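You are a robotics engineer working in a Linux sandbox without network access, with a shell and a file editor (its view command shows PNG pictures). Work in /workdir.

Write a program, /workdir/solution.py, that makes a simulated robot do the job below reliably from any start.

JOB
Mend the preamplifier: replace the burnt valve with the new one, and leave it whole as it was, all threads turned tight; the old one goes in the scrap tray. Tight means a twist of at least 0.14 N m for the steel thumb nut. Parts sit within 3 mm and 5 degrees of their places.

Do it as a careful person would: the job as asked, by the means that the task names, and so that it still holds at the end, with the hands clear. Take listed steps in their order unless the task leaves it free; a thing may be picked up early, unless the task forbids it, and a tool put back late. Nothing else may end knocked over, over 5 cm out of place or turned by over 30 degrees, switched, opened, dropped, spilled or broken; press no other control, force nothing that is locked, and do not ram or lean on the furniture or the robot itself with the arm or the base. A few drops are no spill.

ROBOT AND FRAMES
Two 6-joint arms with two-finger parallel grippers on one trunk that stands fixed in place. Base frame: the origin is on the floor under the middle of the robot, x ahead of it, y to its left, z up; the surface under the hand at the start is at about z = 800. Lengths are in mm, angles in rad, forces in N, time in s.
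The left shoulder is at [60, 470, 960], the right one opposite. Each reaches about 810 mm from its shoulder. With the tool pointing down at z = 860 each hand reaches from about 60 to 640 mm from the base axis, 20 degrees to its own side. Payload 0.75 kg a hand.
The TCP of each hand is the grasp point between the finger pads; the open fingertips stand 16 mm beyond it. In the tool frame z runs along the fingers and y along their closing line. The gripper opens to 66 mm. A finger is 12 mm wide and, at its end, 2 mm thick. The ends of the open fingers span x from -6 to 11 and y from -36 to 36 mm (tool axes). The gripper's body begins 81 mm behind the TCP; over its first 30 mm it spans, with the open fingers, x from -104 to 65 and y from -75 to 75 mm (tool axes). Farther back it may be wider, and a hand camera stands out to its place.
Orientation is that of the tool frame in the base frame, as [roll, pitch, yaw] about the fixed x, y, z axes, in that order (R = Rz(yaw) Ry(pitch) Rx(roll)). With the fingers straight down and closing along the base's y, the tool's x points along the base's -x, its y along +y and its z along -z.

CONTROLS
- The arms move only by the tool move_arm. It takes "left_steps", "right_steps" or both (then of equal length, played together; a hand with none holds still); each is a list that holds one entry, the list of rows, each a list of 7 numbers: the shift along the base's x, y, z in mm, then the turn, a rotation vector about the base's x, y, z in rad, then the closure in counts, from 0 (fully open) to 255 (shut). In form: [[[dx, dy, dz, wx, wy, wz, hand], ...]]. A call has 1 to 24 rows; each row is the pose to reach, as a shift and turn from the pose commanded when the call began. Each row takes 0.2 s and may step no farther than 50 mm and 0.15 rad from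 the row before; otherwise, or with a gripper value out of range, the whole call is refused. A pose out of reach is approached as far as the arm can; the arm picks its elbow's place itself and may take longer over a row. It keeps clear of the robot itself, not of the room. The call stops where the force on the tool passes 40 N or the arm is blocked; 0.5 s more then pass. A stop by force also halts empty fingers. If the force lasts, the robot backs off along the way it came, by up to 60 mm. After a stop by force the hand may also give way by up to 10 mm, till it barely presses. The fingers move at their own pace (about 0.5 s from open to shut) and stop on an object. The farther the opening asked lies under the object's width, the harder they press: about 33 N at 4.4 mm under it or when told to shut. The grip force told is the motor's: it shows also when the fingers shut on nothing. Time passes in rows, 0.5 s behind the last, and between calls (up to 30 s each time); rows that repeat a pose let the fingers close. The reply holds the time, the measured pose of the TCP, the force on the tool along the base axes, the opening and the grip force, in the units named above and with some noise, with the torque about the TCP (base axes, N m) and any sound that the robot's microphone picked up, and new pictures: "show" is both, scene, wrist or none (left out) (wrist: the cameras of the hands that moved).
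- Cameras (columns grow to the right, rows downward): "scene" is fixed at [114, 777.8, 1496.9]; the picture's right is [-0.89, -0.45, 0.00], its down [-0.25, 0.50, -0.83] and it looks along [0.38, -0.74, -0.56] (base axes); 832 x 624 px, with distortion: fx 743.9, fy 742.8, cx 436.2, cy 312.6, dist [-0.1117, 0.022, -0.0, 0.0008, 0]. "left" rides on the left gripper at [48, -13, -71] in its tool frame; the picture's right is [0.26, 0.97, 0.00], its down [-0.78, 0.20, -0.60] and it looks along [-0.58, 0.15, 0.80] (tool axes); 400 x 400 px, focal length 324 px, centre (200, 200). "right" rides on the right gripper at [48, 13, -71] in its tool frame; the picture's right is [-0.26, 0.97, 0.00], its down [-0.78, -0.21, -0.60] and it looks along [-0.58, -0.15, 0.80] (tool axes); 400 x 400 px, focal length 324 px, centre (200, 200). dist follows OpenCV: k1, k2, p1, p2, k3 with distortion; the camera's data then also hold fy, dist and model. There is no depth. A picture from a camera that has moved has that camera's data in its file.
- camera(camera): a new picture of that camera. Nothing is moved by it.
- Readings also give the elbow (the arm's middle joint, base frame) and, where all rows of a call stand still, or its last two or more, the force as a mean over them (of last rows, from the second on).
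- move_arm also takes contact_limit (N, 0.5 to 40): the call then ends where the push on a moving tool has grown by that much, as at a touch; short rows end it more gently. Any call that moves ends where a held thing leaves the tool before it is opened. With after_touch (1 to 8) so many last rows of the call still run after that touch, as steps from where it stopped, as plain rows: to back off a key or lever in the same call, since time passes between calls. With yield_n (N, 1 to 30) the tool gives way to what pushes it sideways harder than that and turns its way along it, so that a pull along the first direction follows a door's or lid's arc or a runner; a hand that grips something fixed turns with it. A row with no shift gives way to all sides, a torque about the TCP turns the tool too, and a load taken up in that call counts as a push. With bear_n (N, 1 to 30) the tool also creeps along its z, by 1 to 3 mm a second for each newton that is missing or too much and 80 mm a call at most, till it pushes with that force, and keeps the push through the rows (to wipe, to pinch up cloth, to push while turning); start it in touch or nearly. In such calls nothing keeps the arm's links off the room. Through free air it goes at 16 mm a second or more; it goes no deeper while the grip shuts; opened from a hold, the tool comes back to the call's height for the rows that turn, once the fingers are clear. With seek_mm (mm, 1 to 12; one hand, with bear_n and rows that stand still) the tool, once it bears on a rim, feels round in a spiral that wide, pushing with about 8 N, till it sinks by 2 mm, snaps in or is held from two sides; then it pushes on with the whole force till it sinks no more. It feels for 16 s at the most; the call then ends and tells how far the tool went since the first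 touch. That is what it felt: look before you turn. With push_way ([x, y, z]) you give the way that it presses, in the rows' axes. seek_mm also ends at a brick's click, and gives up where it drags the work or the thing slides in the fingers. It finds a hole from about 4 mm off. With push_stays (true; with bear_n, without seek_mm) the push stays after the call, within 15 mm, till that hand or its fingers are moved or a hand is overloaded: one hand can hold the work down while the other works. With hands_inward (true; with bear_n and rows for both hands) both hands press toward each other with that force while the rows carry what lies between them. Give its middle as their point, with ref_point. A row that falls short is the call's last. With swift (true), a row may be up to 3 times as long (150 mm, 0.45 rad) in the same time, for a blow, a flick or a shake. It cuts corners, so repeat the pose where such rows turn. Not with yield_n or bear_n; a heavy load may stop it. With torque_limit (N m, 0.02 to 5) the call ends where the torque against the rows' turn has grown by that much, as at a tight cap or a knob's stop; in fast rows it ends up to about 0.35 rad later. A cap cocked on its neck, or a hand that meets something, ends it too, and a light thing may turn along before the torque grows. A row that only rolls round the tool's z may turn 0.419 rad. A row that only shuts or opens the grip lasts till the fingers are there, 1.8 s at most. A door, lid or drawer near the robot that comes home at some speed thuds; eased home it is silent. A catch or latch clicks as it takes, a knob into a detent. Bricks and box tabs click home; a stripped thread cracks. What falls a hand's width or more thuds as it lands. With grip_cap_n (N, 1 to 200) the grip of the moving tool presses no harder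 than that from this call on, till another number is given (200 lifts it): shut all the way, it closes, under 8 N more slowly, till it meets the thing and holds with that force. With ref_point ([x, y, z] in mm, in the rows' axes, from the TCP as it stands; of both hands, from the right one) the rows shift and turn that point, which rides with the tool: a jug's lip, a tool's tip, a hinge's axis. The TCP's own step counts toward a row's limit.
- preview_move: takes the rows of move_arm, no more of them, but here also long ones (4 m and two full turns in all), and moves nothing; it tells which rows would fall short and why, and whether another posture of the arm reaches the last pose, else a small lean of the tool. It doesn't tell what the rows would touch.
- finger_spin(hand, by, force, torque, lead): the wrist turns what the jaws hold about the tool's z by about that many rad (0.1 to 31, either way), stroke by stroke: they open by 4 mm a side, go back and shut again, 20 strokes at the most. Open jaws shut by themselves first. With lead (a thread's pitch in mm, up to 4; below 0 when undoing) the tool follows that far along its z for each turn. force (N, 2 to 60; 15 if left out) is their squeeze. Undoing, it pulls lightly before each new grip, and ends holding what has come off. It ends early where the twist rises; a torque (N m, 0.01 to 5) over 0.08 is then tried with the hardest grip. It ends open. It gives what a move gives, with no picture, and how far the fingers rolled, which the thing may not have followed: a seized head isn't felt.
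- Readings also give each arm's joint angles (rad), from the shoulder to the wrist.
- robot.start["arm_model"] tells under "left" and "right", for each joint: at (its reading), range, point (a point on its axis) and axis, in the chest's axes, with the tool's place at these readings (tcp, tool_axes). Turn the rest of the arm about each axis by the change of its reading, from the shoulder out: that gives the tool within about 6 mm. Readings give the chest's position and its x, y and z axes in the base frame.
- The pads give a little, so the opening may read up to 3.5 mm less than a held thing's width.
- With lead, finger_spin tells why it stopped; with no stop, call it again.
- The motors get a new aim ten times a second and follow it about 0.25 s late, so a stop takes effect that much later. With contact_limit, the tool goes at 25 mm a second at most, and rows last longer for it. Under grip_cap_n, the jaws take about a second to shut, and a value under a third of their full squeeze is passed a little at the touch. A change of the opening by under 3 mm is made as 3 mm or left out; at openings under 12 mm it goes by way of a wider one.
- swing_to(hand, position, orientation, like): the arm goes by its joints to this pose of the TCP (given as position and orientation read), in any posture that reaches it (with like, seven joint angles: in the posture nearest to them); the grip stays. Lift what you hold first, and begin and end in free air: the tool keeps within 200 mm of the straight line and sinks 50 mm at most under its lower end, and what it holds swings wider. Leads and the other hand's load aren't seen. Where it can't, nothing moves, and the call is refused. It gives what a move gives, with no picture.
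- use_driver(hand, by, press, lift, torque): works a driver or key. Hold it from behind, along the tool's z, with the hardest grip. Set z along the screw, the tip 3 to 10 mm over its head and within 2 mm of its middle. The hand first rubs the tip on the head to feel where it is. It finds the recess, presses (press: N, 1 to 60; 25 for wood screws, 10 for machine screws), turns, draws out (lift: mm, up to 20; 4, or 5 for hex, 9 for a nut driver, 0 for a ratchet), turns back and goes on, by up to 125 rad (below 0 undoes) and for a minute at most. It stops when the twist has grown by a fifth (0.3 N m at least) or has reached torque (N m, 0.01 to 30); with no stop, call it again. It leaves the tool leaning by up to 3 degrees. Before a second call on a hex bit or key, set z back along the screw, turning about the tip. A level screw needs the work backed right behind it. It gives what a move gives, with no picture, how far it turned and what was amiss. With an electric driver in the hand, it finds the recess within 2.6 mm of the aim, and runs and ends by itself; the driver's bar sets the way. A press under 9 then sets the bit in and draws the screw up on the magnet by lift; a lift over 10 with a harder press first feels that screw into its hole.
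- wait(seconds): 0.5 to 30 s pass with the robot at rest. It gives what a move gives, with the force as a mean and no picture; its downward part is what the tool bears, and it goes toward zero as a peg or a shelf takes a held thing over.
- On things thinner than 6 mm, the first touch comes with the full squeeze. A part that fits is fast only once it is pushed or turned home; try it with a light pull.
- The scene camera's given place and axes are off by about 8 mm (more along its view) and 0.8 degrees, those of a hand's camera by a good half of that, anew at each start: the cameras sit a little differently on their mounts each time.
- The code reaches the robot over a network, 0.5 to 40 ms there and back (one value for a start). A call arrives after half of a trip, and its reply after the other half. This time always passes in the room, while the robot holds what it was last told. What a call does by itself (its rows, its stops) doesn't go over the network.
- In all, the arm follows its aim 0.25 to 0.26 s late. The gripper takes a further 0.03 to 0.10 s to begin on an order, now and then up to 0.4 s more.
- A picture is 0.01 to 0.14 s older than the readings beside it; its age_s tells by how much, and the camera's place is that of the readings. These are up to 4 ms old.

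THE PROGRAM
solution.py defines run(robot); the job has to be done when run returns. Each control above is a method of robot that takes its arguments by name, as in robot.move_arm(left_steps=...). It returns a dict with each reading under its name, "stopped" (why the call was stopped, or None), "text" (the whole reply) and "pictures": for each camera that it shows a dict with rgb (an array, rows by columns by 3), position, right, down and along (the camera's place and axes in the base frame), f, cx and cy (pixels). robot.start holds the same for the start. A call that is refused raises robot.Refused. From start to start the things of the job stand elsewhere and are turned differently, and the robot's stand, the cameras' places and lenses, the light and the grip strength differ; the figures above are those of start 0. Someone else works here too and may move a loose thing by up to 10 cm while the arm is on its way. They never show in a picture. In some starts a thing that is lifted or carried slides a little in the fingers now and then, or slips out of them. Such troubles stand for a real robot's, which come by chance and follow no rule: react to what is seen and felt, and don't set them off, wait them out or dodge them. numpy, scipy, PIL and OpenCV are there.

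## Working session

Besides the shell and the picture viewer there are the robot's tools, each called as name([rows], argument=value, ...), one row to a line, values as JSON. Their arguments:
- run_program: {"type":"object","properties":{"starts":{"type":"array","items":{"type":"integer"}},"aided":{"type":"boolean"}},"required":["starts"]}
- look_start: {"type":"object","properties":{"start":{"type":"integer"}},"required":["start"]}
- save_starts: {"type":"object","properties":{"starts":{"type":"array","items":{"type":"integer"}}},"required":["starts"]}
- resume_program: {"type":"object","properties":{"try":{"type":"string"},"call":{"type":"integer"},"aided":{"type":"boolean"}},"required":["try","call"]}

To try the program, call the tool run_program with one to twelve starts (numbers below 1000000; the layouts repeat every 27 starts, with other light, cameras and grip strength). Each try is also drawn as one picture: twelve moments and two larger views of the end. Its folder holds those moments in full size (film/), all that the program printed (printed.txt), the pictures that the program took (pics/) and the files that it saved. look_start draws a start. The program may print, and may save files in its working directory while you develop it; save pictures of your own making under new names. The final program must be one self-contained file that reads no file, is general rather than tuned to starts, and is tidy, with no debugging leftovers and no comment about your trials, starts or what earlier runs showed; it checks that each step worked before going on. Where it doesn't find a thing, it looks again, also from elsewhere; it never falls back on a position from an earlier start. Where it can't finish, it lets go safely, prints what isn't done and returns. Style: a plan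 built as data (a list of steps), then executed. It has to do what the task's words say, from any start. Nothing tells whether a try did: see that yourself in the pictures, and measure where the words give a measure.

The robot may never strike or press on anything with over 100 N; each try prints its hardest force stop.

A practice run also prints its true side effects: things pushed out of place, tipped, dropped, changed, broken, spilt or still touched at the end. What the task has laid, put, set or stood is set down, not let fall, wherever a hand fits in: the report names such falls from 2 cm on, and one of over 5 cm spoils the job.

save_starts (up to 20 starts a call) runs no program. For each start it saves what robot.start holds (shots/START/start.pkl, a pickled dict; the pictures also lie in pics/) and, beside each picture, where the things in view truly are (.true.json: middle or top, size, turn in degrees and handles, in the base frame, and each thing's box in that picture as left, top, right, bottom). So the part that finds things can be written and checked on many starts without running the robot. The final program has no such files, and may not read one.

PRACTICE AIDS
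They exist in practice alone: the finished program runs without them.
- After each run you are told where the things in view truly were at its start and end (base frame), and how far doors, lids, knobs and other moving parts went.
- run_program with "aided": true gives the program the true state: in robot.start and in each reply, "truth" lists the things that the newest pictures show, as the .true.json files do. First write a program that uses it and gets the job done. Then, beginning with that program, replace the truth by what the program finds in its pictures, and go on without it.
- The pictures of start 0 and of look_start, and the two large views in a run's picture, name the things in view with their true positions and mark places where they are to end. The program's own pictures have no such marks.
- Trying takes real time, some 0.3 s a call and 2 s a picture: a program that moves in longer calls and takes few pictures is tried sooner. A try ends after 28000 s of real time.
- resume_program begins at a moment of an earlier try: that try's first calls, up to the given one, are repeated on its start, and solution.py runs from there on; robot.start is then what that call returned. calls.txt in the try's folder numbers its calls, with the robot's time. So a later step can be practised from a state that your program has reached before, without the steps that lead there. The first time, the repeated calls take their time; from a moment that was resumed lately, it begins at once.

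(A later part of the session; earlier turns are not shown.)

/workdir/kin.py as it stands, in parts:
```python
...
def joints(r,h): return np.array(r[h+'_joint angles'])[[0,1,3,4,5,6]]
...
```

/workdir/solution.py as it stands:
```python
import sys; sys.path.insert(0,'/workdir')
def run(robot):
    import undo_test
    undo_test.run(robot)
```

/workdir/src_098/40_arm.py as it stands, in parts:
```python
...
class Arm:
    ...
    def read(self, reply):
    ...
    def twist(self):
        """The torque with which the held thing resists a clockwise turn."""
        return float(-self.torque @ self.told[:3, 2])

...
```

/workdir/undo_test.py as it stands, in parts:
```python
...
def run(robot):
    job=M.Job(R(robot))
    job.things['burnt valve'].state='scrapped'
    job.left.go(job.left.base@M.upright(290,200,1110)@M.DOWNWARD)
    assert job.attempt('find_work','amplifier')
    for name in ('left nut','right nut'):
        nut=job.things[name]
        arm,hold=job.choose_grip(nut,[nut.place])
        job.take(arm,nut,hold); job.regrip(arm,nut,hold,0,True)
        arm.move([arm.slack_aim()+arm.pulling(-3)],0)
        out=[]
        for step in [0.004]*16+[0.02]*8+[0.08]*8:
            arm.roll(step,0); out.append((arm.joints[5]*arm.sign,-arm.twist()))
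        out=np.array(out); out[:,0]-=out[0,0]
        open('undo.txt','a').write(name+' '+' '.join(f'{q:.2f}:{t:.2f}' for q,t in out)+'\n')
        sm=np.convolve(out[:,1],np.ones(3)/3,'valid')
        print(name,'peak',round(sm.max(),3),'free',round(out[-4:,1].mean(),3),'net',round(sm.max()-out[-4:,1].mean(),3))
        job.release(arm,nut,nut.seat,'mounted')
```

```bash
cd /workdir; cat runs/099_start412/undo.txt; echo; grep -h -A40 "STEP 10" runs/069_start20[01]/trace.txt | head -0; grep -h -B14 " tighten " runs/069_start200/trace.txt runs/069_start203/trace.txt | cut -c1-130; for d in runs/07[1-9]* runs/08[0-4]*; do grep -h -E "peak" $d/printed.txt 2>/dev/null | tr '\n' ' '; echo $d; done
```

```text
left nut 0.00:0.05 -0.00:0.12 -0.00:0.07 0.00:0.14 0.00:0.13 0.00:0.13 0.01:0.23 0.01:0.18 0.01:0.21 0.01:0.14 0.02:0.19 0.02:0.27 0.02:0.25 0.03:0.20 0.04:0.20 0.04:0.14 0.06:0.23 0.07:0.31 0.10:0.17 0.12:0.22 0.14:0.19 0.17:0.15 0.19:0.18 0.20:0.16 0.29:0.07 0.38:0.05 0.46:-0.00 0.54:0.04 0.62:0.07 0.70:0.03 0.78:0.09 0.86:0.01
right nut 0.00:-0.04 0.00:0.04 0.00:0.10 0.00:0.06 0.00:-0.01 0.01:0.11 0.01:0.10 0.02:0.12 0.02:0.09 0.03:0.08 0.03:0.04 0.04:0.13 0.04:0.07 0.04:0.06 0.06:0.08 0.06:0.04 0.08:0.07 0.10:-0.00 0.12:0.03 0.15:-0.07 0.16:0.02 0.18:0.04 0.19:0.11 0.20:0.14 0.28:0.22 0.36:0.17 0.44:0.13 0.53:0.07 0.61:0.10 0.69:0.08 0.77:0.07 0.85:0.07

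 489   737    ! stopped in row 17 (left hand): the torque grew by the amount asked; the commanded pose is now the measured one
 489   737   roll -1.331 STOP 0.08 [ -0.3  90.4 955.1] [-4.6  4.3 -3.2] twist -0.16 19.5 q6 -0.136
 491   738   sight left 0.61 267 [ 0.6  0.5 -0.2  0.   0.  -0.1] at [  3.6  88.9 964. ]
 494   742   roll -0.03   [  0.8  90.4 954.7] [1.1 0.  4. ] twist -0.0 19.8 q6 -0.008
 495   742   roll -0.03   [  0.7  90.6 954.7] [-7.3  4.7 -0.2] twist -0.04 19.7 q6 -0.044
 496   743   roll -0.03   [  1.   90.6 954.6] [ 5.9 -3.5  8.3] twist 0.07 19.6 q6 -0.064
 497   744   roll -0.027   [  1.   90.5 954.7] [ 6.  -5.3  7.9] twist 0.16 19.5 q6 -0.082
 498   745   roll -0.018   [  0.8  90.5 954.6] [-5.9  5.6  0.4] twist 0.19 19.5 q6 -0.097
 499   746   roll -0.015   [  0.9  90.6 954.5] [ 6.3 -4.4  8.4] twist 0.27 19.5 q6 -0.106
 500   746   roll -0.007   [  1.   90.6 954.6] [ 8.3 -6.5  9.9] twist 0.2 19.5 q6 -0.118
 501   747   roll -0.014   [  1.   90.6 954.5] [ 5.3 -4.1  8.9] twist 0.27 19.4 q6 -0.124
 502   748   roll -0.007   [  1.   90.6 954.6] [-0.6  1.3  4.3] twist 0.28 19.5 q6 -0.128
 503   748   roll -0.006   [  1.   90.6 954.6] [-0.6  0.2  5.4] twist 0.3 19.5 q6 -0.134
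 504   749   roll -0.004   [  1.   90.6 954.6] [-9.3  6.6 -0.8] twist 0.3 19.5 q6 -0.143
 504   749   tighten left nut left pinch [  1.   90.6 954.6] yaw -44 tilt 1 [-9.3  6.6 -0.8] 19.5 
--
 691   997   roll -0.03   [  0.7 -89.  949.9] [-14.3  16.5  -0.6] twist 0.2 19.4 q6 -0.011
 692   998   roll -0.014   [  0.9 -89.1 949.7] [ 13.5 -16.7  11.1] twist 0.24 19.4 q6 -0.021
 693   999   roll -0.01   [  0.6 -89.  949.9] [-13.2  15.8  -0.5] twist 0.21 19.5 q6 -0.033
 694   999   roll -0.013   [  0.7 -89.1 949.7] [ 12.  -14.5   9.3] twist 0.27 19.5 q6 -0.042
 695  1000   roll -0.007   [  0.8 -89.  949.7] [ 12.2 -16.6  11.1] twist 0.23 19.5 q6 -0.05
 696  1001   roll -0.011   [  0.6 -89.  949.8] [ 1.1 -1.1  2.4] twist 0.25 19.5 q6 -0.064
 697  1002   roll -0.009   [  0.8 -89.1 949.7] [  8.1 -10.6   7.2] twist 0.26 19.5 q6 -0.072
 698  1002   roll -0.008   [  0.8 -89.1 949.7] [  6.5 -10.2   7. ] twist 0.26 19.5 q6 -0.079
 699  1003   roll -0.008   [  0.8 -89.  949.8] [ 11.7 -15.4   9.8] twist 0.29 19.5 q6 -0.083
 700  1004   roll -0.005   [  0.8 -89.1 949.7] [ 12.3 -15.6  10.3] twist 0.26 19.5 q6 -0.089
 701  1004   roll -0.008   [  0.8 -89.1 949.6] [ 13.4 -15.6  11. ] twist 0.26 19.5 q6 -0.094
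 702  1005   roll -0.008   [  0.7 -89.  949.6] [ 12.5 -17.3  10.9] twist 0.24 19.5 q6 -0.106
 703  1006   roll -0.01   [  0.8 -89.1 949.6] [ 13.5 -16.8  10. ] twist 0.3 19.5 q6 -0.11
 704  1007   roll -0.004   [  0.7 -89.  949.6] [ 12.7 -15.9  10.9] twist 0.31 19.5 q6 -0.113
 704  1007   tighten right nut left pinch [  0.7 -89.  949.6] yaw -58 tilt 9 [ 12.7 -15.9  10.9] 19.5 
--
 420   666   roll -0.12  0.08 [  0.6  90.3 957.5] [ 1.6 -0.2  6.1] twist 0.07 19.4 q6 1.459
 421   667   roll -0.12  0.08 [  0.6  90.3 957.5] [ 3.1 -1.3  6.8] twist 0.06 19.4 q6 1.346
 422   668   roll -0.12  0.08 [  0.8  90.2 957.7] [ 4.3 -2.8  4. ] twist 0.05 19.4 q6 1.234
 423   669   roll -0.12  0.08 [  0.9  90.3 957.7] [0.6 0.6 2.1] twist 0.05 19.4 q6 1.13
 424   673   roll -1.331  0.08 [  0.7  89.3 957.6] [-6.4  3.1 -1.7] twist 0.1 19.4 q6 -0.192
 425   675    ! stopped in row 5 (left hand): the torque grew by the amount asked; the commanded pose is now the measured one
 425   675   roll -1.331 STOP 0.08 [  0.7  89.2 957.5] [-1.2  2.5 -0.8] twist -0.09 19.4 q6 -0.493
 427   676   sight left 0.66 252 [ 0.9 -0.6  0.   0.  -0.  -0.2] at [  3.6  88.5 966.3]
 429   677   roll -0.03   [  1.7  88.8 957.6] [ 2.2 -1.3  5.2] twist 0.2 20.7 q6 0.002
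 430   678   roll -0.014   [  1.8  88.7 957.6] [ 2.  -2.2  4.2] twist 0.24 20.7 q6 -0.007
 431   679   roll -0.01   [  1.9  88.7 957.6] [ 6.6 -4.5  8.8] twist 0.3 20.7 q6 -0.012
 432   680   roll -0.004   [  1.9  88.7 957.6] [ 7.2 -3.6  9.3] twist 0.28 20.7 q6 -0.015
 433   680   roll -0.006   [  1.9  88.6 957.6] [ 7.1 -4.1  9. ] twist 0.29 20.7 q6 -0.021
 434   681   roll -0.005   [  2.   88.7 957.5] [ 6.9 -5.  11.4] twist 0.29 20.7 q6 -0.028
 434   681   tighten left nut left pinch [  2.   88.7 957.5] yaw -30 tilt 1 [ 6.9 -5.  11.4] 20.7 
--
 505   777   roll -0.03   [  1.1 -91.3 955.8] [  9.8 -10.1  12.5] twist 0.07 20.7 q6 -0.321
 506   777   roll -0.027   [  1.1 -91.3 955.8] [  9.8 -10.1  11.5] twist 0.05 20.7 q6 -0.343
 507   778   roll -0.029   [  1.1 -91.3 955.8] [ 6.  -6.5  8. ] twist 0.05 20.7 q6 -0.373
 508   779   roll -0.029   [  1.1 -91.3 955.9] [ 5.5 -6.3  8.3] twist 0.03 20.7 q6 -0.404
 509   780   roll -0.03   [  1.1 -91.2 955.8] [ 5.8 -6.6  8.1] twist 0.01 20.7 q6 -0.434
 510   780   roll -0.03   [  1.1 -91.4 955.9] [ 6.1 -5.6  7.7] twist 0.05 20.7 q6 -0.466
 511   781   roll -0.029   [  1.1 -91.3 955.9] [ 5.3 -6.3  7.3] twist 0.05 20.7 q6 -0.496
 512   782   roll -0.029   [  1.1 -91.2 956. ] [1.2 0.  4.2] twist 0.06 20.7 q6 -0.523
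 513   783   roll -0.028   [  1.1 -91.2 956. ] [ 4.7 -4.6  6.8] twist 0.03 20.7 q6 -0.552
 514   783   roll -0.03   [  1.  -91.2 956.1] [-10.7  12.5  -1. ] twist 0.02 20.7 q6 -0.583
 515   784   roll -0.03   [  1.  -91.2 956. ] [ 5.1 -6.2  6.2] twist 0.04 20.7 q6 -0.608
 516   785   roll -0.03   [  1.1 -91.2 956. ] [ 5.  -6.8  7.8] twist 0.05 20.7 q6 -0.642
 517   786   roll -0.029   [  1.1 -91.2 956. ] [ 6.3 -6.2  6.8] twist 0.02 20.7 q6 -0.67
 518   786   roll -0.03   [  1.1 -91.2 956. ] [  9.5 -10.8  10.8] twist 0.04 20.7 q6 -0.703
 518   786   tighten right nut left pinch [  1.1 -91.2 956. ] yaw -86 tilt 1 [  9.5 -10.8  10.8] 20.7 
--
 542   813   roll -0.029   [  0.2 -91.1 957.5] [-9.8 10.5 -0.2] twist 0.05 20.7 q6 -0.316
 543   813   roll -0.029   [  0.3 -91.1 957.5] [ 2.9 -2.8  4.9] twist 0.04 20.7 q6 -0.348
 544   814   roll -0.03   [  0.2 -91.1 957.4] [ 2.2 -1.7  3.4] twist 0.01 20.7 q6 -0.377
 545   815   roll -0.03   [  0.2 -91.1 957.4] [-2.   3.3  1.3] twist 0.04 20.7 q6 -0.409
 546   816   roll -0.03   [  0.1 -91.1 957.4] [-1.7  1.2  1.1] twist 0.03 20.7 q6 -0.438
 547   816   roll -0.03   [  0.2 -91.2 957.4] [-2.   2.4  0.8] twist 0.05 20.7 q6 -0.468
 548   817   roll -0.029   [  0.2 -91.1 957.4] [-3.3  3.7  0.2] twist 0.02 20.7 q6 -0.498
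 549   818   roll -0.03   [ -0.1 -91.3 957.3] [-2.5  2.8  1.2] twist 0.01 20.7 q6 -0.528
 550   818   roll -0.03   [ -0.  -91.3 957.4] [-4.9  5.4 -0.3] twist 0.05 20.7 q6 -0.554
 551   819   roll -0.029   [ -0.1 -91.2 957.4] [-4.5  4.   0.3] twist 0.06 20.7 q6 -0.59
 552   820   roll -0.028   [ -0.1 -91.2 957.3] [-4.5  3.9  0.2] twist 0.02 20.7 q6 -0.613
 553   821   roll -0.03   [ -0.1 -91.2 957.3] [-4.7  4.5  0.2] twist 0.04 20.7 q6 -0.648
 554   821   roll -0.03   [ -0.1 -91.4 957.3] [-1.7  3.   0.4] twist 0.03 20.7 q6 -0.669
 555   822   roll -0.03   [ -0.  -91.4 957.2] [  9.6 -11.4  10.8] twist 0.03 20.7 q6 -0.703
 555   822   tighten right nut left pinch [ -0.  -91.4 957.2] yaw -86 tilt 1 [  9.6 -11.4  10.8] 20.7 
--
 582   874   roll -1.331 STOP 0.08 [  0.4 -91.  955.7] [ 1.  -0.8  1.3] twist -0.16 19.4 q6 0.649
 584   876   sight left 0.52 191 [ 0.9  0.2 -0.1 -0.   0.   0.1] at [  3.1 -92.  964.5]
 586   878   roll -0.03   [  1.3 -91.4 955.7] [-3.1  2.5  0.2] twist 0.02 19.7 q6 -0.03
 587   878   roll -0.03   [  1.  -91.1 955.7] [-5.6  5.2  0.2] twist -0.02 19.7 q6 -0.06
 588   879   roll -0.03   [  1.1 -91.2 955.5] [-1.4  0.9  0.9] twist 0.07 19.7 q6 -0.08
 589   880   roll -0.027   [  0.9 -90.9 955.6] [-4.2  5.5  0.9] twist 0.15 19.4 q6 -0.105
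 590   881   roll -0.019   [  1.  -91.  955.6] [-1.1  0.5  2.2] twist 0.18 19.4 q6 -0.117
 591   881   roll -0.016   [  1.  -91.  955.4] [ 1.6 -2.9  2.7] twist 0.25 19.4 q6 -0.126
 592   882   roll -0.009   [  0.8 -90.9 955.6] [-12.6  12.6  -0.5] twist 0.25 19.4 q6 -0.136
 593   883   roll -0.009   [  1.1 -91.  955.5] [ 5.8 -7.9  6.6] twist 0.26 19.4 q6 -0.145
 594   884   roll -0.008   [  0.9 -90.9 955.5] [-9.1 10.4 -0.6] twist 0.29 19.4 q6 -0.15
 595   884   roll -0.005   [  0.8 -91.  955.5] [-9.5  9.4  0.8] twist 0.25 19.4 q6 -0.154
 596   885   roll -0.009   [  0.9 -90.9 955.5] [ 2.4 -4.7  5. ] twist 0.34 19.4 q6 -0.161
 597   886   roll -0.002   [  1.  -90.9 955.5] [-0.5  0.1  2.2] twist 0.29 19.4 q6 -0.164
 597   886   tighten right nut left pinch [  1.  -90.9 955.5] yaw -55 tilt 1 [-0.5  0.1  2.2] 19.4 
  peak 0.263 free 0.074 net 0.189   peak 0.273 free 0.045 net 0.228 runs/071_start300
  peak 0.258 free 0.033 net 0.226   peak 0.3 free 0.144 net 0.156 runs/072_start308
  peak 0.27 free 0.006 net 0.263   peak 0.275 free 0.054 net 0.221 runs/073_start309
  peak 0.206 free 0.046 net 0.16   peak 0.237 free 0.03 net 0.207 runs/074_start311
  peak 0.3 free 0.049 net 0.251   peak 0.229 free 0.082 net 0.147 runs/075_start301
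  peak 0.281 free 0.042 net 0.239   peak 0.242 free 0.034 net 0.208 runs/076_start302
  peak 0.248 free 0.03 net 0.218   peak 0.25 free 0.108 net 0.141 runs/077_start303
  peak 0.246 free 0.081 net 0.165   peak 0.268 free 0.049 net 0.22 runs/078_start304
  peak 0.221 free 0.004 net 0.217   peak 0.27 free 0.026 net 0.243 runs/079_start305
  peak 0.228 free 0.064 net 0.164   peak 0.273 free 0.034 net 0.239 runs/080_start306
  peak 0.298 free 0.089 net 0.209   peak 0.236 free 0.066 net 0.17 runs/081_start307
  peak 0.268 free 0.1 net 0.167   peak 0.247 free 0.095 net 0.152 runs/082_start310
runs/083_start312
runs/083_start313
runs/083_start314
runs/083_start315
runs/083_start316
runs/083_start317
runs/083_start318
runs/083_start319
runs/083_start320
runs/083_start321
runs/083_start322
runs/083_start323
runs/084_start324
runs/084_start325
runs/084_start326
```

```bash
cd /workdir && python3 - <<'E'
s=open('undo_test.py').read()
s=s.replace("[0.004]*16+[0.02]*8+[0.08]*8","[0.008]*56+[0.06]*10")
s=s.replace("out.append((arm.joints[5]*arm.sign,-arm.twist()))","out.append((arm.joints[5]*arm.sign,-arm.twist(),arm.width))")
s=s.replace("f'{q:.2f}:{t:.2f}' for q,t in out","f'{q:.2f}:{t:.2f}:{w:.1f}' for q,t,w in out")
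s=s.replace("np.ones(3)/3","np.ones(5)/5").replace("out[-4:,1]","out[-6:,1]")
open('undo_test.py','w').write(s)
E
tail -10 undo_test.py
```

```text
        job.take(arm,nut,hold); job.regrip(arm,nut,hold,0,True)
        arm.move([arm.slack_aim()+arm.pulling(-3)],0)
        out=[]
        for step in [0.008]*56+[0.06]*10:
            arm.roll(step,0); out.append((arm.joints[5]*arm.sign,-arm.twist(),arm.width))
        out=np.array(out); out[:,0]-=out[0,0]
        open('undo.txt','a').write(name+' '+' '.join(f'{q:.2f}:{t:.2f}:{w:.1f}' for q,t,w in out)+'\n')
        sm=np.convolve(out[:,1],np.ones(5)/5,'valid')
        print(name,'peak',round(sm.max(),3),'free',round(out[-6:,1].mean(),3),'net',round(sm.max()-out[-6:,1].mean(),3))
        job.release(arm,nut,nut.seat,'mounted')
```

resume_program(try="098_start412", call=723)

```text
start 412: the program ran to its end; ended at 1271 s after 203 calls; force stops 0; side effects: none; picture: runs/100_start412/film.png
truly, at the start (base frame, mm): valve guard middle [440.0, 165.0, 933.0], turned -90.0 degrees; tall valve middle [440.0, 215.0, 898.0], turned -90.0 degrees; tall valve middle [440.0, 115.0, 898.0], turned -90.0 degrees; new valve middle [360.0, -45.0, 846.0], turned 90.0 degrees; screening can middle [440.0, 165.0, 891.0], turned -90.0 degrees; steel thumb nut middle [440.0, 255.0, 949.0], turned -90.0 degrees; steel thumb nut middle [440.0, 75.0, 949.0], turned -90.0 degrees; scrap tray top [490.0, -55.0, 819.0], turned 90.0 degrees; scrap tray middle [490.0, -55.0, 828.0], turned 90.0 degrees; preamplifier chassis middle [464.0, 165.0, 884.0], turned -90.0 degrees; repair board middle [430.0, 195.0, 813.0], turned -90.0 degrees
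truly, at the end (base frame, mm): valve guard middle [436.0, 161.0, 933.0], turned -86.0 degrees; tall valve middle [434.0, 210.0, 898.0], turned -86.0 degrees; tall valve middle [441.0, 111.0, 898.0], turned -86.0 degrees; screening can middle [437.0, 160.0, 891.0], turned -89.0 degrees; steel thumb nut middle [431.0, 250.0, 949.0], turned 47.0 degrees; steel thumb nut middle [443.0, 71.0, 949.0], turned 80.0 degrees; preamplifier chassis middle [462.0, 162.0, 884.0], turned -86.0 degrees; scrap tray middle [490.0, -55.0, 828.0], turned 90.0 degrees; repair board middle [430.0, 195.0, 813.0], turned -90.0 degrees; map sheet middle [400.0, -530.0, 800.0], its own corners [[505.0, -381.0, 800.0], [295.0, -381.0, 800.0], [295.0, -678.0, 800.0], [505.0, -678.0, 800.0]], 100% lying open; preamplifier leaflet middle [680.0, 330.0, 933.0], turned -90.0 degrees; booklet middle [650.0, -260.0, 803.0], turned -97.0 degrees; booklet middle [650.0, -260.0, 801.0], turned -86.0 degrees
left nut peak 0.228 free 0.039 net 0.189
right nut peak 0.219 free 0.057 net 0.162
```

```bash
cd /workdir; cat runs/100_start412/undo.txt
```

```text
left nut 0.00:0.11:20.3 0.00:0.16:20.3 0.00:0.14:20.3 0.01:0.25:20.3 0.01:0.23:20.3 0.02:0.22:20.3 0.02:0.19:20.3 0.03:0.25:20.3 0.04:0.23:20.3 0.05:0.20:20.3 0.06:0.22:20.3 0.07:0.19:20.3 0.08:0.25:20.3 0.08:0.24:20.3 0.10:0.21:20.3 0.10:0.19:20.3 0.11:0.19:20.3 0.12:0.24:20.3 0.13:0.18:20.3 0.14:0.18:20.3 0.15:0.14:20.3 0.15:0.20:19.9 0.16:0.15:19.9 0.17:0.18:19.9 0.18:0.15:19.9 0.19:0.16:19.9 0.21:0.07:19.9 0.21:0.19:19.9 0.21:0.19:19.9 0.23:0.12:19.9 0.23:0.14:19.9 0.25:0.07:19.9 0.26:0.12:19.9 0.26:0.08:19.9 0.27:0.05:19.9 0.28:0.03:19.9 0.29:0.08:19.9 0.29:0.03:19.9 0.30:0.08:19.9 0.31:0.07:19.9 0.32:0.06:19.9 0.33:0.06:19.9 0.34:0.10:19.9 0.35:0.12:19.9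 0.36:0.09:19.9 0.37:0.05:19.9 0.37:0.04:19.9 0.37:0.10:19.9 0.38:0.09:19.9 0.39:0.08:19.9 0.40:0.08:19.9 0.41:0.05:19.9 0.41:0.09:19.9 0.42:0.08:19.9 0.44:0.03:19.9 0.44:0.10:19.9 0.50:0.02:19.9 0.57:0.03:19.9 0.63:0.08:19.9 0.68:0.06:19.9 0.75:0.01:19.9 0.80:0.10:19.9 0.87:0.03:19.9 0.93:0.06:19.9 1.00:0.02:19.9 1.05:0.03:19.9
right nut 0.00:0.04:20.7 0.00:0.14:20.7 0.00:0.15:20.7 0.02:0.10:20.3 0.03:0.07:20.3 0.04:0.01:20.3 0.05:0.07:20.3 0.06:0.13:20.3 0.06:0.10:20.3 0.07:0.10:20.3 0.08:0.04:20.3 0.09:0.04:20.3 0.10:0.07:19.9 0.11:0.03:19.9 0.12:0.04:19.9 0.12:0.02:19.9 0.13:0.01:19.9 0.15:-0.04:19.9 0.15:0.00:19.9 0.16:0.00:19.9 0.17:0.04:19.5 0.17:0.07:19.5 0.17:0.02:19.5 0.18:0.10:19.5 0.19:0.11:19.5 0.20:0.09:19.5 0.20:0.12:19.5 0.21:0.21:19.5 0.21:0.13:19.5 0.22:0.19:19.5 0.23:0.23:19.5 0.23:0.17:19.5 0.24:0.22:19.5 0.25:0.24:19.5 0.26:0.24:19.5 0.26:0.23:19.5 0.28:0.17:19.5 0.28:0.21:19.5 0.29:0.24:19.5 0.29:0.21:19.5 0.31:0.22:19.5 0.32:0.18:19.5 0.32:0.16:19.5 0.33:0.21:19.5 0.34:0.19:19.5 0.35:0.20:19.5 0.36:0.17:19.5 0.36:0.15:19.5 0.37:0.19:19.5 0.38:0.18:19.5 0.40:0.15:19.5 0.40:0.11:19.5 0.41:0.16:19.5 0.42:0.14:19.5 0.43:0.12:19.5 0.44:0.16:19.5 0.50:0.13:19.5 0.56:0.01:19.5 0.63:0.04:19.5 0.68:0.08:19.5 0.75:0.10:19.5 0.81:0.05:19.5 0.87:0.04:19.5 0.93:0.06:19.5 0.98:0.05:19.5 1.04:0.03:19.5
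```

resume_program(try="098_start413", call=653)

```text
start 413: the program ran to its end; ended at 1169 s after 199 calls; force stops 0; side effects: none; picture: runs/101_start413/film.png
truly, at the start (base frame, mm): valve guard middle [390.0, 215.0, 933.0], turned -90.0 degrees; tall valve middle [390.0, 265.0, 898.0], turned -90.0 degrees; tall valve middle [390.0, 165.0, 898.0], turned -90.0 degrees; new valve middle [310.0, 5.0, 846.0], turned 90.0 degrees; screening can middle [390.0, 215.0, 891.0], turned -90.0 degrees; steel thumb nut middle [390.0, 305.0, 949.0], turned -90.0 degrees; steel thumb nut middle [390.0, 125.0, 949.0], turned -90.0 degrees; scrap tray top [440.0, -5.0, 819.0], turned 90.0 degrees; preamplifier chassis middle [414.0, 215.0, 884.0], turned -90.0 degrees; map sheet middle [350.0, -480.0, 800.0], its own corners [[455.0, -331.0, 800.0], [245.0, -331.0, 800.0], [245.0, -628.0, 800.0], [455.0, -628.0, 800.0]], 100% lying open; repair board middle [380.0, 245.0, 813.0], turned -90.0 degrees; preamplifier leaflet middle [648.0, 356.0, 933.0], turned -95.0 degrees; magnifying glass middle [585.0, -565.0, 809.0], turned 177.0 degrees
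truly, at the end (base frame, mm): valve guard middle [389.0, 216.0, 933.0], turned -90.0 degrees; tall valve middle [390.0, 265.0, 898.0], turned -90.0 degrees; tall valve middle [390.0, 165.0, 898.0], turned -90.0 degrees; screening can middle [390.0, 215.0, 891.0], turned -93.0 degrees; steel thumb nut middle [390.0, 305.0, 949.0], turned 10.0 degrees; steel thumb nut middle [390.0, 125.0, 949.0], turned 28.0 degrees; burnt valve middle [444.0, -21.0, 829.0], turned -154.0 degrees; scrap tray top [440.0, -5.0, 819.0], turned 90.0 degrees; preamplifier chassis middle [415.0, 215.0, 884.0], turned -90.0 degrees; repair board middle [380.0, 245.0, 813.0], turned -90.0 degrees; scrap tray middle [440.0, -5.0, 828.0], turned 90.0 degrees; map sheet middle [350.0, -480.0, 800.0], its own corners [[455.0, -331.0, 800.0], [245.0, -331.0, 800.0], [245.0, -628.0, 800.0], [455.0, -628.0, 800.0]], 100% lying open; preamplifier leaflet middle [648.0, 356.0, 933.0], turned -95.0 degrees; magnifying glass middle [585.0, -565.0, 809.0], turned 177.0 degrees; booklet middle [600.0, -210.0, 803.0], turned -97.0 degrees; booklet middle [600.0, -210.0, 801.0], turned -86.0 degrees
left nut peak 0.235 free 0.05 net 0.186
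right nut peak 0.239 free 0.02 net 0.218
```

resume_program(try="098_start414", call=614)

```text
start 414: the program ran to its end; ended at 1126 s after 199 calls; force stops 0; side effects: none; picture: runs/102_start414/film.png
truly, at the start (base frame, mm): valve guard middle [390.0, 215.0, 933.0], turned -90.0 degrees; tall valve middle [390.0, 265.0, 898.0], turned -90.0 degrees; new valve middle [310.0, 5.0, 846.0], turned 90.0 degrees; screening can middle [390.0, 215.0, 891.0], turned -90.0 degrees; steel thumb nut middle [390.0, 305.0, 949.0], turned -90.0 degrees; steel thumb nut middle [390.0, 125.0, 949.0], turned -90.0 degrees; burnt valve middle [390.0, 215.0, 889.0], turned -90.0 degrees; preamplifier chassis middle [414.0, 215.0, 884.0], turned -90.0 degrees; repair board middle [380.0, 245.0, 813.0], turned -90.0 degrees; map sheet middle [350.0, -480.0, 800.0], its own corners [[455.0, -331.0, 800.0], [245.0, -331.0, 800.0], [245.0, -628.0, 800.0], [455.0, -628.0, 800.0]], 100% lying open; preamplifier leaflet middle [644.0, 380.0, 933.0], turned -93.0 degrees; magnifying glass middle [585.0, -565.0, 809.0], turned 177.0 degrees
truly, at the end (base frame, mm): valve guard middle [382.0, 219.0, 933.0], turned -91.0 degrees; tall valve middle [384.0, 269.0, 898.0], turned -91.0 degrees; tall valve middle [381.0, 169.0, 898.0], turned -91.0 degrees; screening can middle [382.0, 219.0, 891.0], turned -93.0 degrees; steel thumb nut middle [384.0, 309.0, 949.0], turned 48.0 degrees; steel thumb nut middle [380.0, 129.0, 949.0], turned 29.0 degrees; burnt valve middle [295.0, -83.0, 829.0], turned 154.0 degrees; preamplifier chassis middle [407.0, 218.0, 884.0], turned -91.0 degrees; repair board middle [380.0, 245.0, 813.0], turned -90.0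 degrees; scrap tray middle [297.0, -91.0, 828.0], turned -76.0 degrees; map sheet middle [350.0, -480.0, 800.0], its own corners [[455.0, -331.0, 800.0], [245.0, -331.0, 800.0], [245.0, -628.0, 800.0], [455.0, -628.0, 800.0]], 100% lying open; preamplifier leaflet middle [644.0, 380.0, 933.0], turned -93.0 degrees; magnifying glass middle [585.0, -565.0, 809.0], turned 177.0 degrees; booklet middle [600.0, -210.0, 803.0], turned -97.0 degrees; booklet middle [600.0, -210.0, 801.0], turned -86.0 degrees; box tag middle [600.0, -435.0, 800.0], turned -95.0 degrees
left nut peak 0.271 free 0.012 net 0.259
right nut peak 0.269 free 0.05 net 0.219
```

resume_program(try="098_start415", call=621)

```text
start 415: the program ran to its end; ended at 1105 s after 199 calls; force stops 0; side effects: none; picture: runs/103_start415/film.png
truly, at the start (base frame, mm): valve guard middle [390.0, 115.0, 933.0], turned -90.0 degrees; tall valve middle [390.0, 165.0, 898.0], turned -90.0 degrees; tall valve middle [390.0, 65.0, 898.0], turned -90.0 degrees; new valve middle [310.0, -95.0, 846.0], turned 90.0 degrees; screening can middle [390.0, 115.0, 891.0], turned -90.0 degrees; steel thumb nut middle [390.0, 205.0, 949.0], turned -90.0 degrees; steel thumb nut middle [390.0, 25.0, 949.0], turned -90.0 degrees; burnt valve middle [390.0, 115.0, 889.0], turned -90.0 degrees; scrap tray top [440.0, -105.0, 819.0], turned 90.0 degrees; preamplifier chassis middle [414.0, 115.0, 884.0], turned -90.0 degrees; repair board middle [380.0, 145.0, 813.0], turned -90.0 degrees; scrap tray middle [440.0, -105.0, 828.0], turned 90.0 degrees; preamplifier leaflet middle [643.0, 260.0, 933.0], turned -89.0 degrees
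truly, at the end (base frame, mm): valve guard middle [388.0, 113.0, 933.0], turned -89.0 degrees; tall valve middle [388.0, 163.0, 898.0], turned -89.0 degrees; tall valve middle [390.0, 63.0, 898.0], turned -89.0 degrees; screening can middle [389.0, 113.0, 891.0], turned -92.0 degrees; steel thumb nut middle [387.0, 203.0, 949.0], turned 31.0 degrees; steel thumb nut middle [390.0, 23.0, 949.0], turned -105.0 degrees; burnt valve middle [439.0, -119.0, 829.0], turned -121.0 degrees; scrap tray top [440.0, -105.0, 819.0], turned 90.0 degrees; preamplifier chassis middle [413.0, 113.0, 884.0], turned -89.0 degrees; scrap tray middle [440.0, -105.0, 828.0], turned 90.0 degrees; repair board middle [380.0, 145.0, 813.0], turned -90.0 degrees; preamplifier leaflet middle [643.0, 260.0, 933.0], turned -89.0 degrees; map sheet middle [350.0, -580.0, 800.0], its own corners [[455.0, -431.0, 800.0], [245.0, -431.0, 800.0], [245.0, -728.0, 800.0], [455.0, -728.0, 800.0]], 100% lying open; booklet middle [600.0, -310.0, 803.0], turned -97.0 degrees; booklet middle [600.0, -310.0, 801.0], turned -86.0 degrees; box tag middle [600.0, -460.0, 800.0], turned -86.0 degrees
left nut peak 0.254 free 0.039 net 0.215
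right nut peak 0.238 free 0.042 net 0.195
```

resume_program(try="098_start416", call=690)

```text
start 416: the program ran to its end; ended at 1257 s after 199 calls; force stops 0; side effects: none; picture: runs/104_start416/film.png
truly, at the start (base frame, mm): valve guard middle [440.0, 115.0, 933.0], turned -90.0 degrees; tall valve middle [440.0, 165.0, 898.0], turned -90.0 degrees; tall valve middle [440.0, 65.0, 898.0], turned -90.0 degrees; new valve middle [360.0, -95.0, 846.0], turned 90.0 degrees; screening can middle [440.0, 115.0, 891.0], turned -90.0 degrees; steel thumb nut middle [440.0, 205.0, 949.0], turned -90.0 degrees; steel thumb nut middle [440.0, 25.0, 949.0], turned -90.0 degrees; burnt valve middle [440.0, 115.0, 889.0], turned -90.0 degrees; scrap tray top [450.0, -100.0, 819.0], turned -20.0 degrees; scrap tray middle [450.0, -100.0, 828.0], turned -20.0 degrees; preamplifier chassis middle [464.0, 115.0, 884.0], turned -90.0 degrees; repair board middle [430.0, 145.0, 813.0], turned -90.0 degrees
truly, at the end (base frame, mm): valve guard middle [440.0, 114.0, 933.0], turned -89.0 degrees; tall valve middle [440.0, 164.0, 898.0], turned -89.0 degrees; tall valve middle [441.0, 64.0, 898.0], turned -89.0 degrees; screening can middle [441.0, 114.0, 891.0], turned -91.0 degrees; steel thumb nut middle [440.0, 204.0, 949.0], turned 46.0 degrees; steel thumb nut middle [442.0, 24.0, 949.0], turned 122.0 degrees; burnt valve middle [447.0, -109.0, 829.0], turned -138.0 degrees; scrap tray top [450.0, -100.0, 819.0], turned -20.0 degrees; preamplifier chassis middle [465.0, 114.0, 884.0], turned -89.0 degrees; scrap tray middle [450.0, -100.0, 828.0], turned -20.0 degrees; repair board middle [430.0, 145.0, 813.0], turned -90.0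 degrees; preamplifier leaflet middle [688.0, 248.0, 933.0], turned -91.0 degrees; map sheet middle [400.0, -580.0, 800.0], its own corners [[505.0, -431.0, 800.0], [295.0, -431.0, 800.0], [295.0, -728.0, 800.0], [505.0, -728.0, 800.0]], 100% lying open; booklet middle [650.0, -310.0, 803.0], turned -97.0 degrees; booklet middle [650.0, -310.0, 801.0], turned -86.0 degrees
left nut peak 0.234 free 0.051 net 0.183
right nut peak 0.272 free 0.083 net 0.189
```

resume_program(try="098_start417", call=763)

```text
start 417: the program ran to its end; ended at 1318 s after 193 calls; force stops 0; side effects: none; picture: runs/105_start417/film.png
truly, at the start (base frame, mm): valve guard middle [390.0, 115.0, 933.0], turned -90.0 degrees; tall valve middle [390.0, 165.0, 898.0], turned -90.0 degrees; tall valve middle [390.0, 65.0, 898.0], turned -90.0 degrees; new valve middle [310.0, -95.0, 846.0], turned 90.0 degrees; screening can middle [390.0, 115.0, 891.0], turned -90.0 degrees; steel thumb nut middle [390.0, 205.0, 949.0], turned -90.0 degrees; steel thumb nut middle [390.0, 25.0, 949.0], turned -90.0 degrees; scrap tray top [417.0, -103.0, 819.0], turned 114.0 degrees; preamplifier chassis middle [414.0, 115.0, 884.0], turned -90.0 degrees; scrap tray middle [417.0, -103.0, 828.0], turned 114.0 degrees; repair board middle [380.0, 145.0, 813.0], turned -90.0 degrees
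truly, at the end (base frame, mm): valve guard middle [382.0, 119.0, 933.0], turned -90.0 degrees; tall valve middle [384.0, 169.0, 898.0], turned -90.0 degrees; tall valve middle [383.0, 69.0, 898.0], turned -90.0 degrees; screening can middle [383.0, 119.0, 891.0], turned -91.0 degrees; steel thumb nut middle [384.0, 209.0, 949.0], turned 36.0 degrees; steel thumb nut middle [383.0, 29.0, 949.0], turned -66.0 degrees; burnt valve middle [409.0, -103.0, 829.0], turned -121.0 degrees; preamplifier chassis middle [408.0, 119.0, 884.0], turned -90.0 degrees; scrap tray middle [417.0, -103.0, 828.0], turned 114.0 degrees; repair board middle [380.0, 145.0, 813.0], turned -90.0 degrees; map sheet middle [350.0, -580.0, 800.0], its own corners [[455.0, -431.0, 800.0], [245.0, -431.0, 800.0], [245.0, -728.0, 800.0], [455.0, -728.0, 800.0]], 100% lying open; preamplifier leaflet middle [630.0, 280.0, 933.0], turned -90.0 degrees; booklet middle [600.0, -310.0, 803.0], turned -97.0 degrees; booklet middle [600.0, -310.0, 801.0], turned -86.0 degrees; box tag middle [600.0, -460.0, 800.0], turned -86.0 degrees
left nut peak 0.248 free 0.044 net 0.204
right nut peak 0.226 free 0.046 net 0.18
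```

```bash
cd /workdir && cp solution.py undo_stub.py && cp mend.py solution.py
```

```text
(no output)
```

```bash
cd /workdir && cmp solution.py runs/098_start423/solution.py && cmp solution.py runs/097_start400/solution.py && echo "identical to the tested program" && python3 -m py_compile solution.py && wc -l solution.py && grep -nE "^(import|from) " solution.py; echo "-- file access / leftovers:"; grep -nE "open\(|pickle|imread|imwrite|np\.load|truth|devrun|sys\.path|TODO" solution.py; echo "-- prints:"; grep -n "print(" solution.py; echo "-- messages in the final version's tries:"; grep -H -v "is mended" runs/097_*/printed.txt runs/098_*/printed.txt | cut -c1-130
```

```text
identical to the tested program
1957 solution.py
7:from dataclasses import dataclass, replace
8:from itertools import product
10:import cv2
11:import numpy as np
12:from numpy.linalg import inv, norm, solve
13:from scipy.linalg import block_diag, eigvalsh
14:from scipy.ndimage import gaussian_filter1d, maximum_filter1d
15:from scipy.spatial.transform import Rotation
-- file access / leftovers:
-- prints:
1923:                print(f"{action} {name}: {mishap}")
1935:                print(f"Could not tidy up: {mishap}")
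1955:        print("Not done:", ", ".join(f"{action} {name}" for action, name in undone))
1957:        print("The preamplifier is mended.")
-- messages in the final version's tries:
runs/097_start400/printed.txt:put_on left nut: the left nut is not where it was
runs/097_start400/printed.txt:put_on left nut: the fingers lost the left nut
runs/097_start409/printed.txt:put_on guard: stopped in row 4 (left hand): the held thing left the tool; the commanded pose is now 
runs/097_start409/printed.txt:put_on guard: the guard catches on the way down
runs/097_start409/printed.txt:put_on right nut: stopped in row 4 (left hand): the held thing left the tool; the commanded pose is 
runs/097_start410/printed.txt:put_on left nut: the left nut is not where it was
runs/098_start412/printed.txt:put_on right nut: the right nut is not where it was
runs/098_start416/printed.txt:put_on guard: the guard is not where it was
runs/098_start417/printed.txt:put_on guard: the guard is not where it was
runs/098_start418/printed.txt:put_on guard: the guard catches on the way down
runs/098_start422/printed.txt:put_on right nut: the right nut has been moved
```

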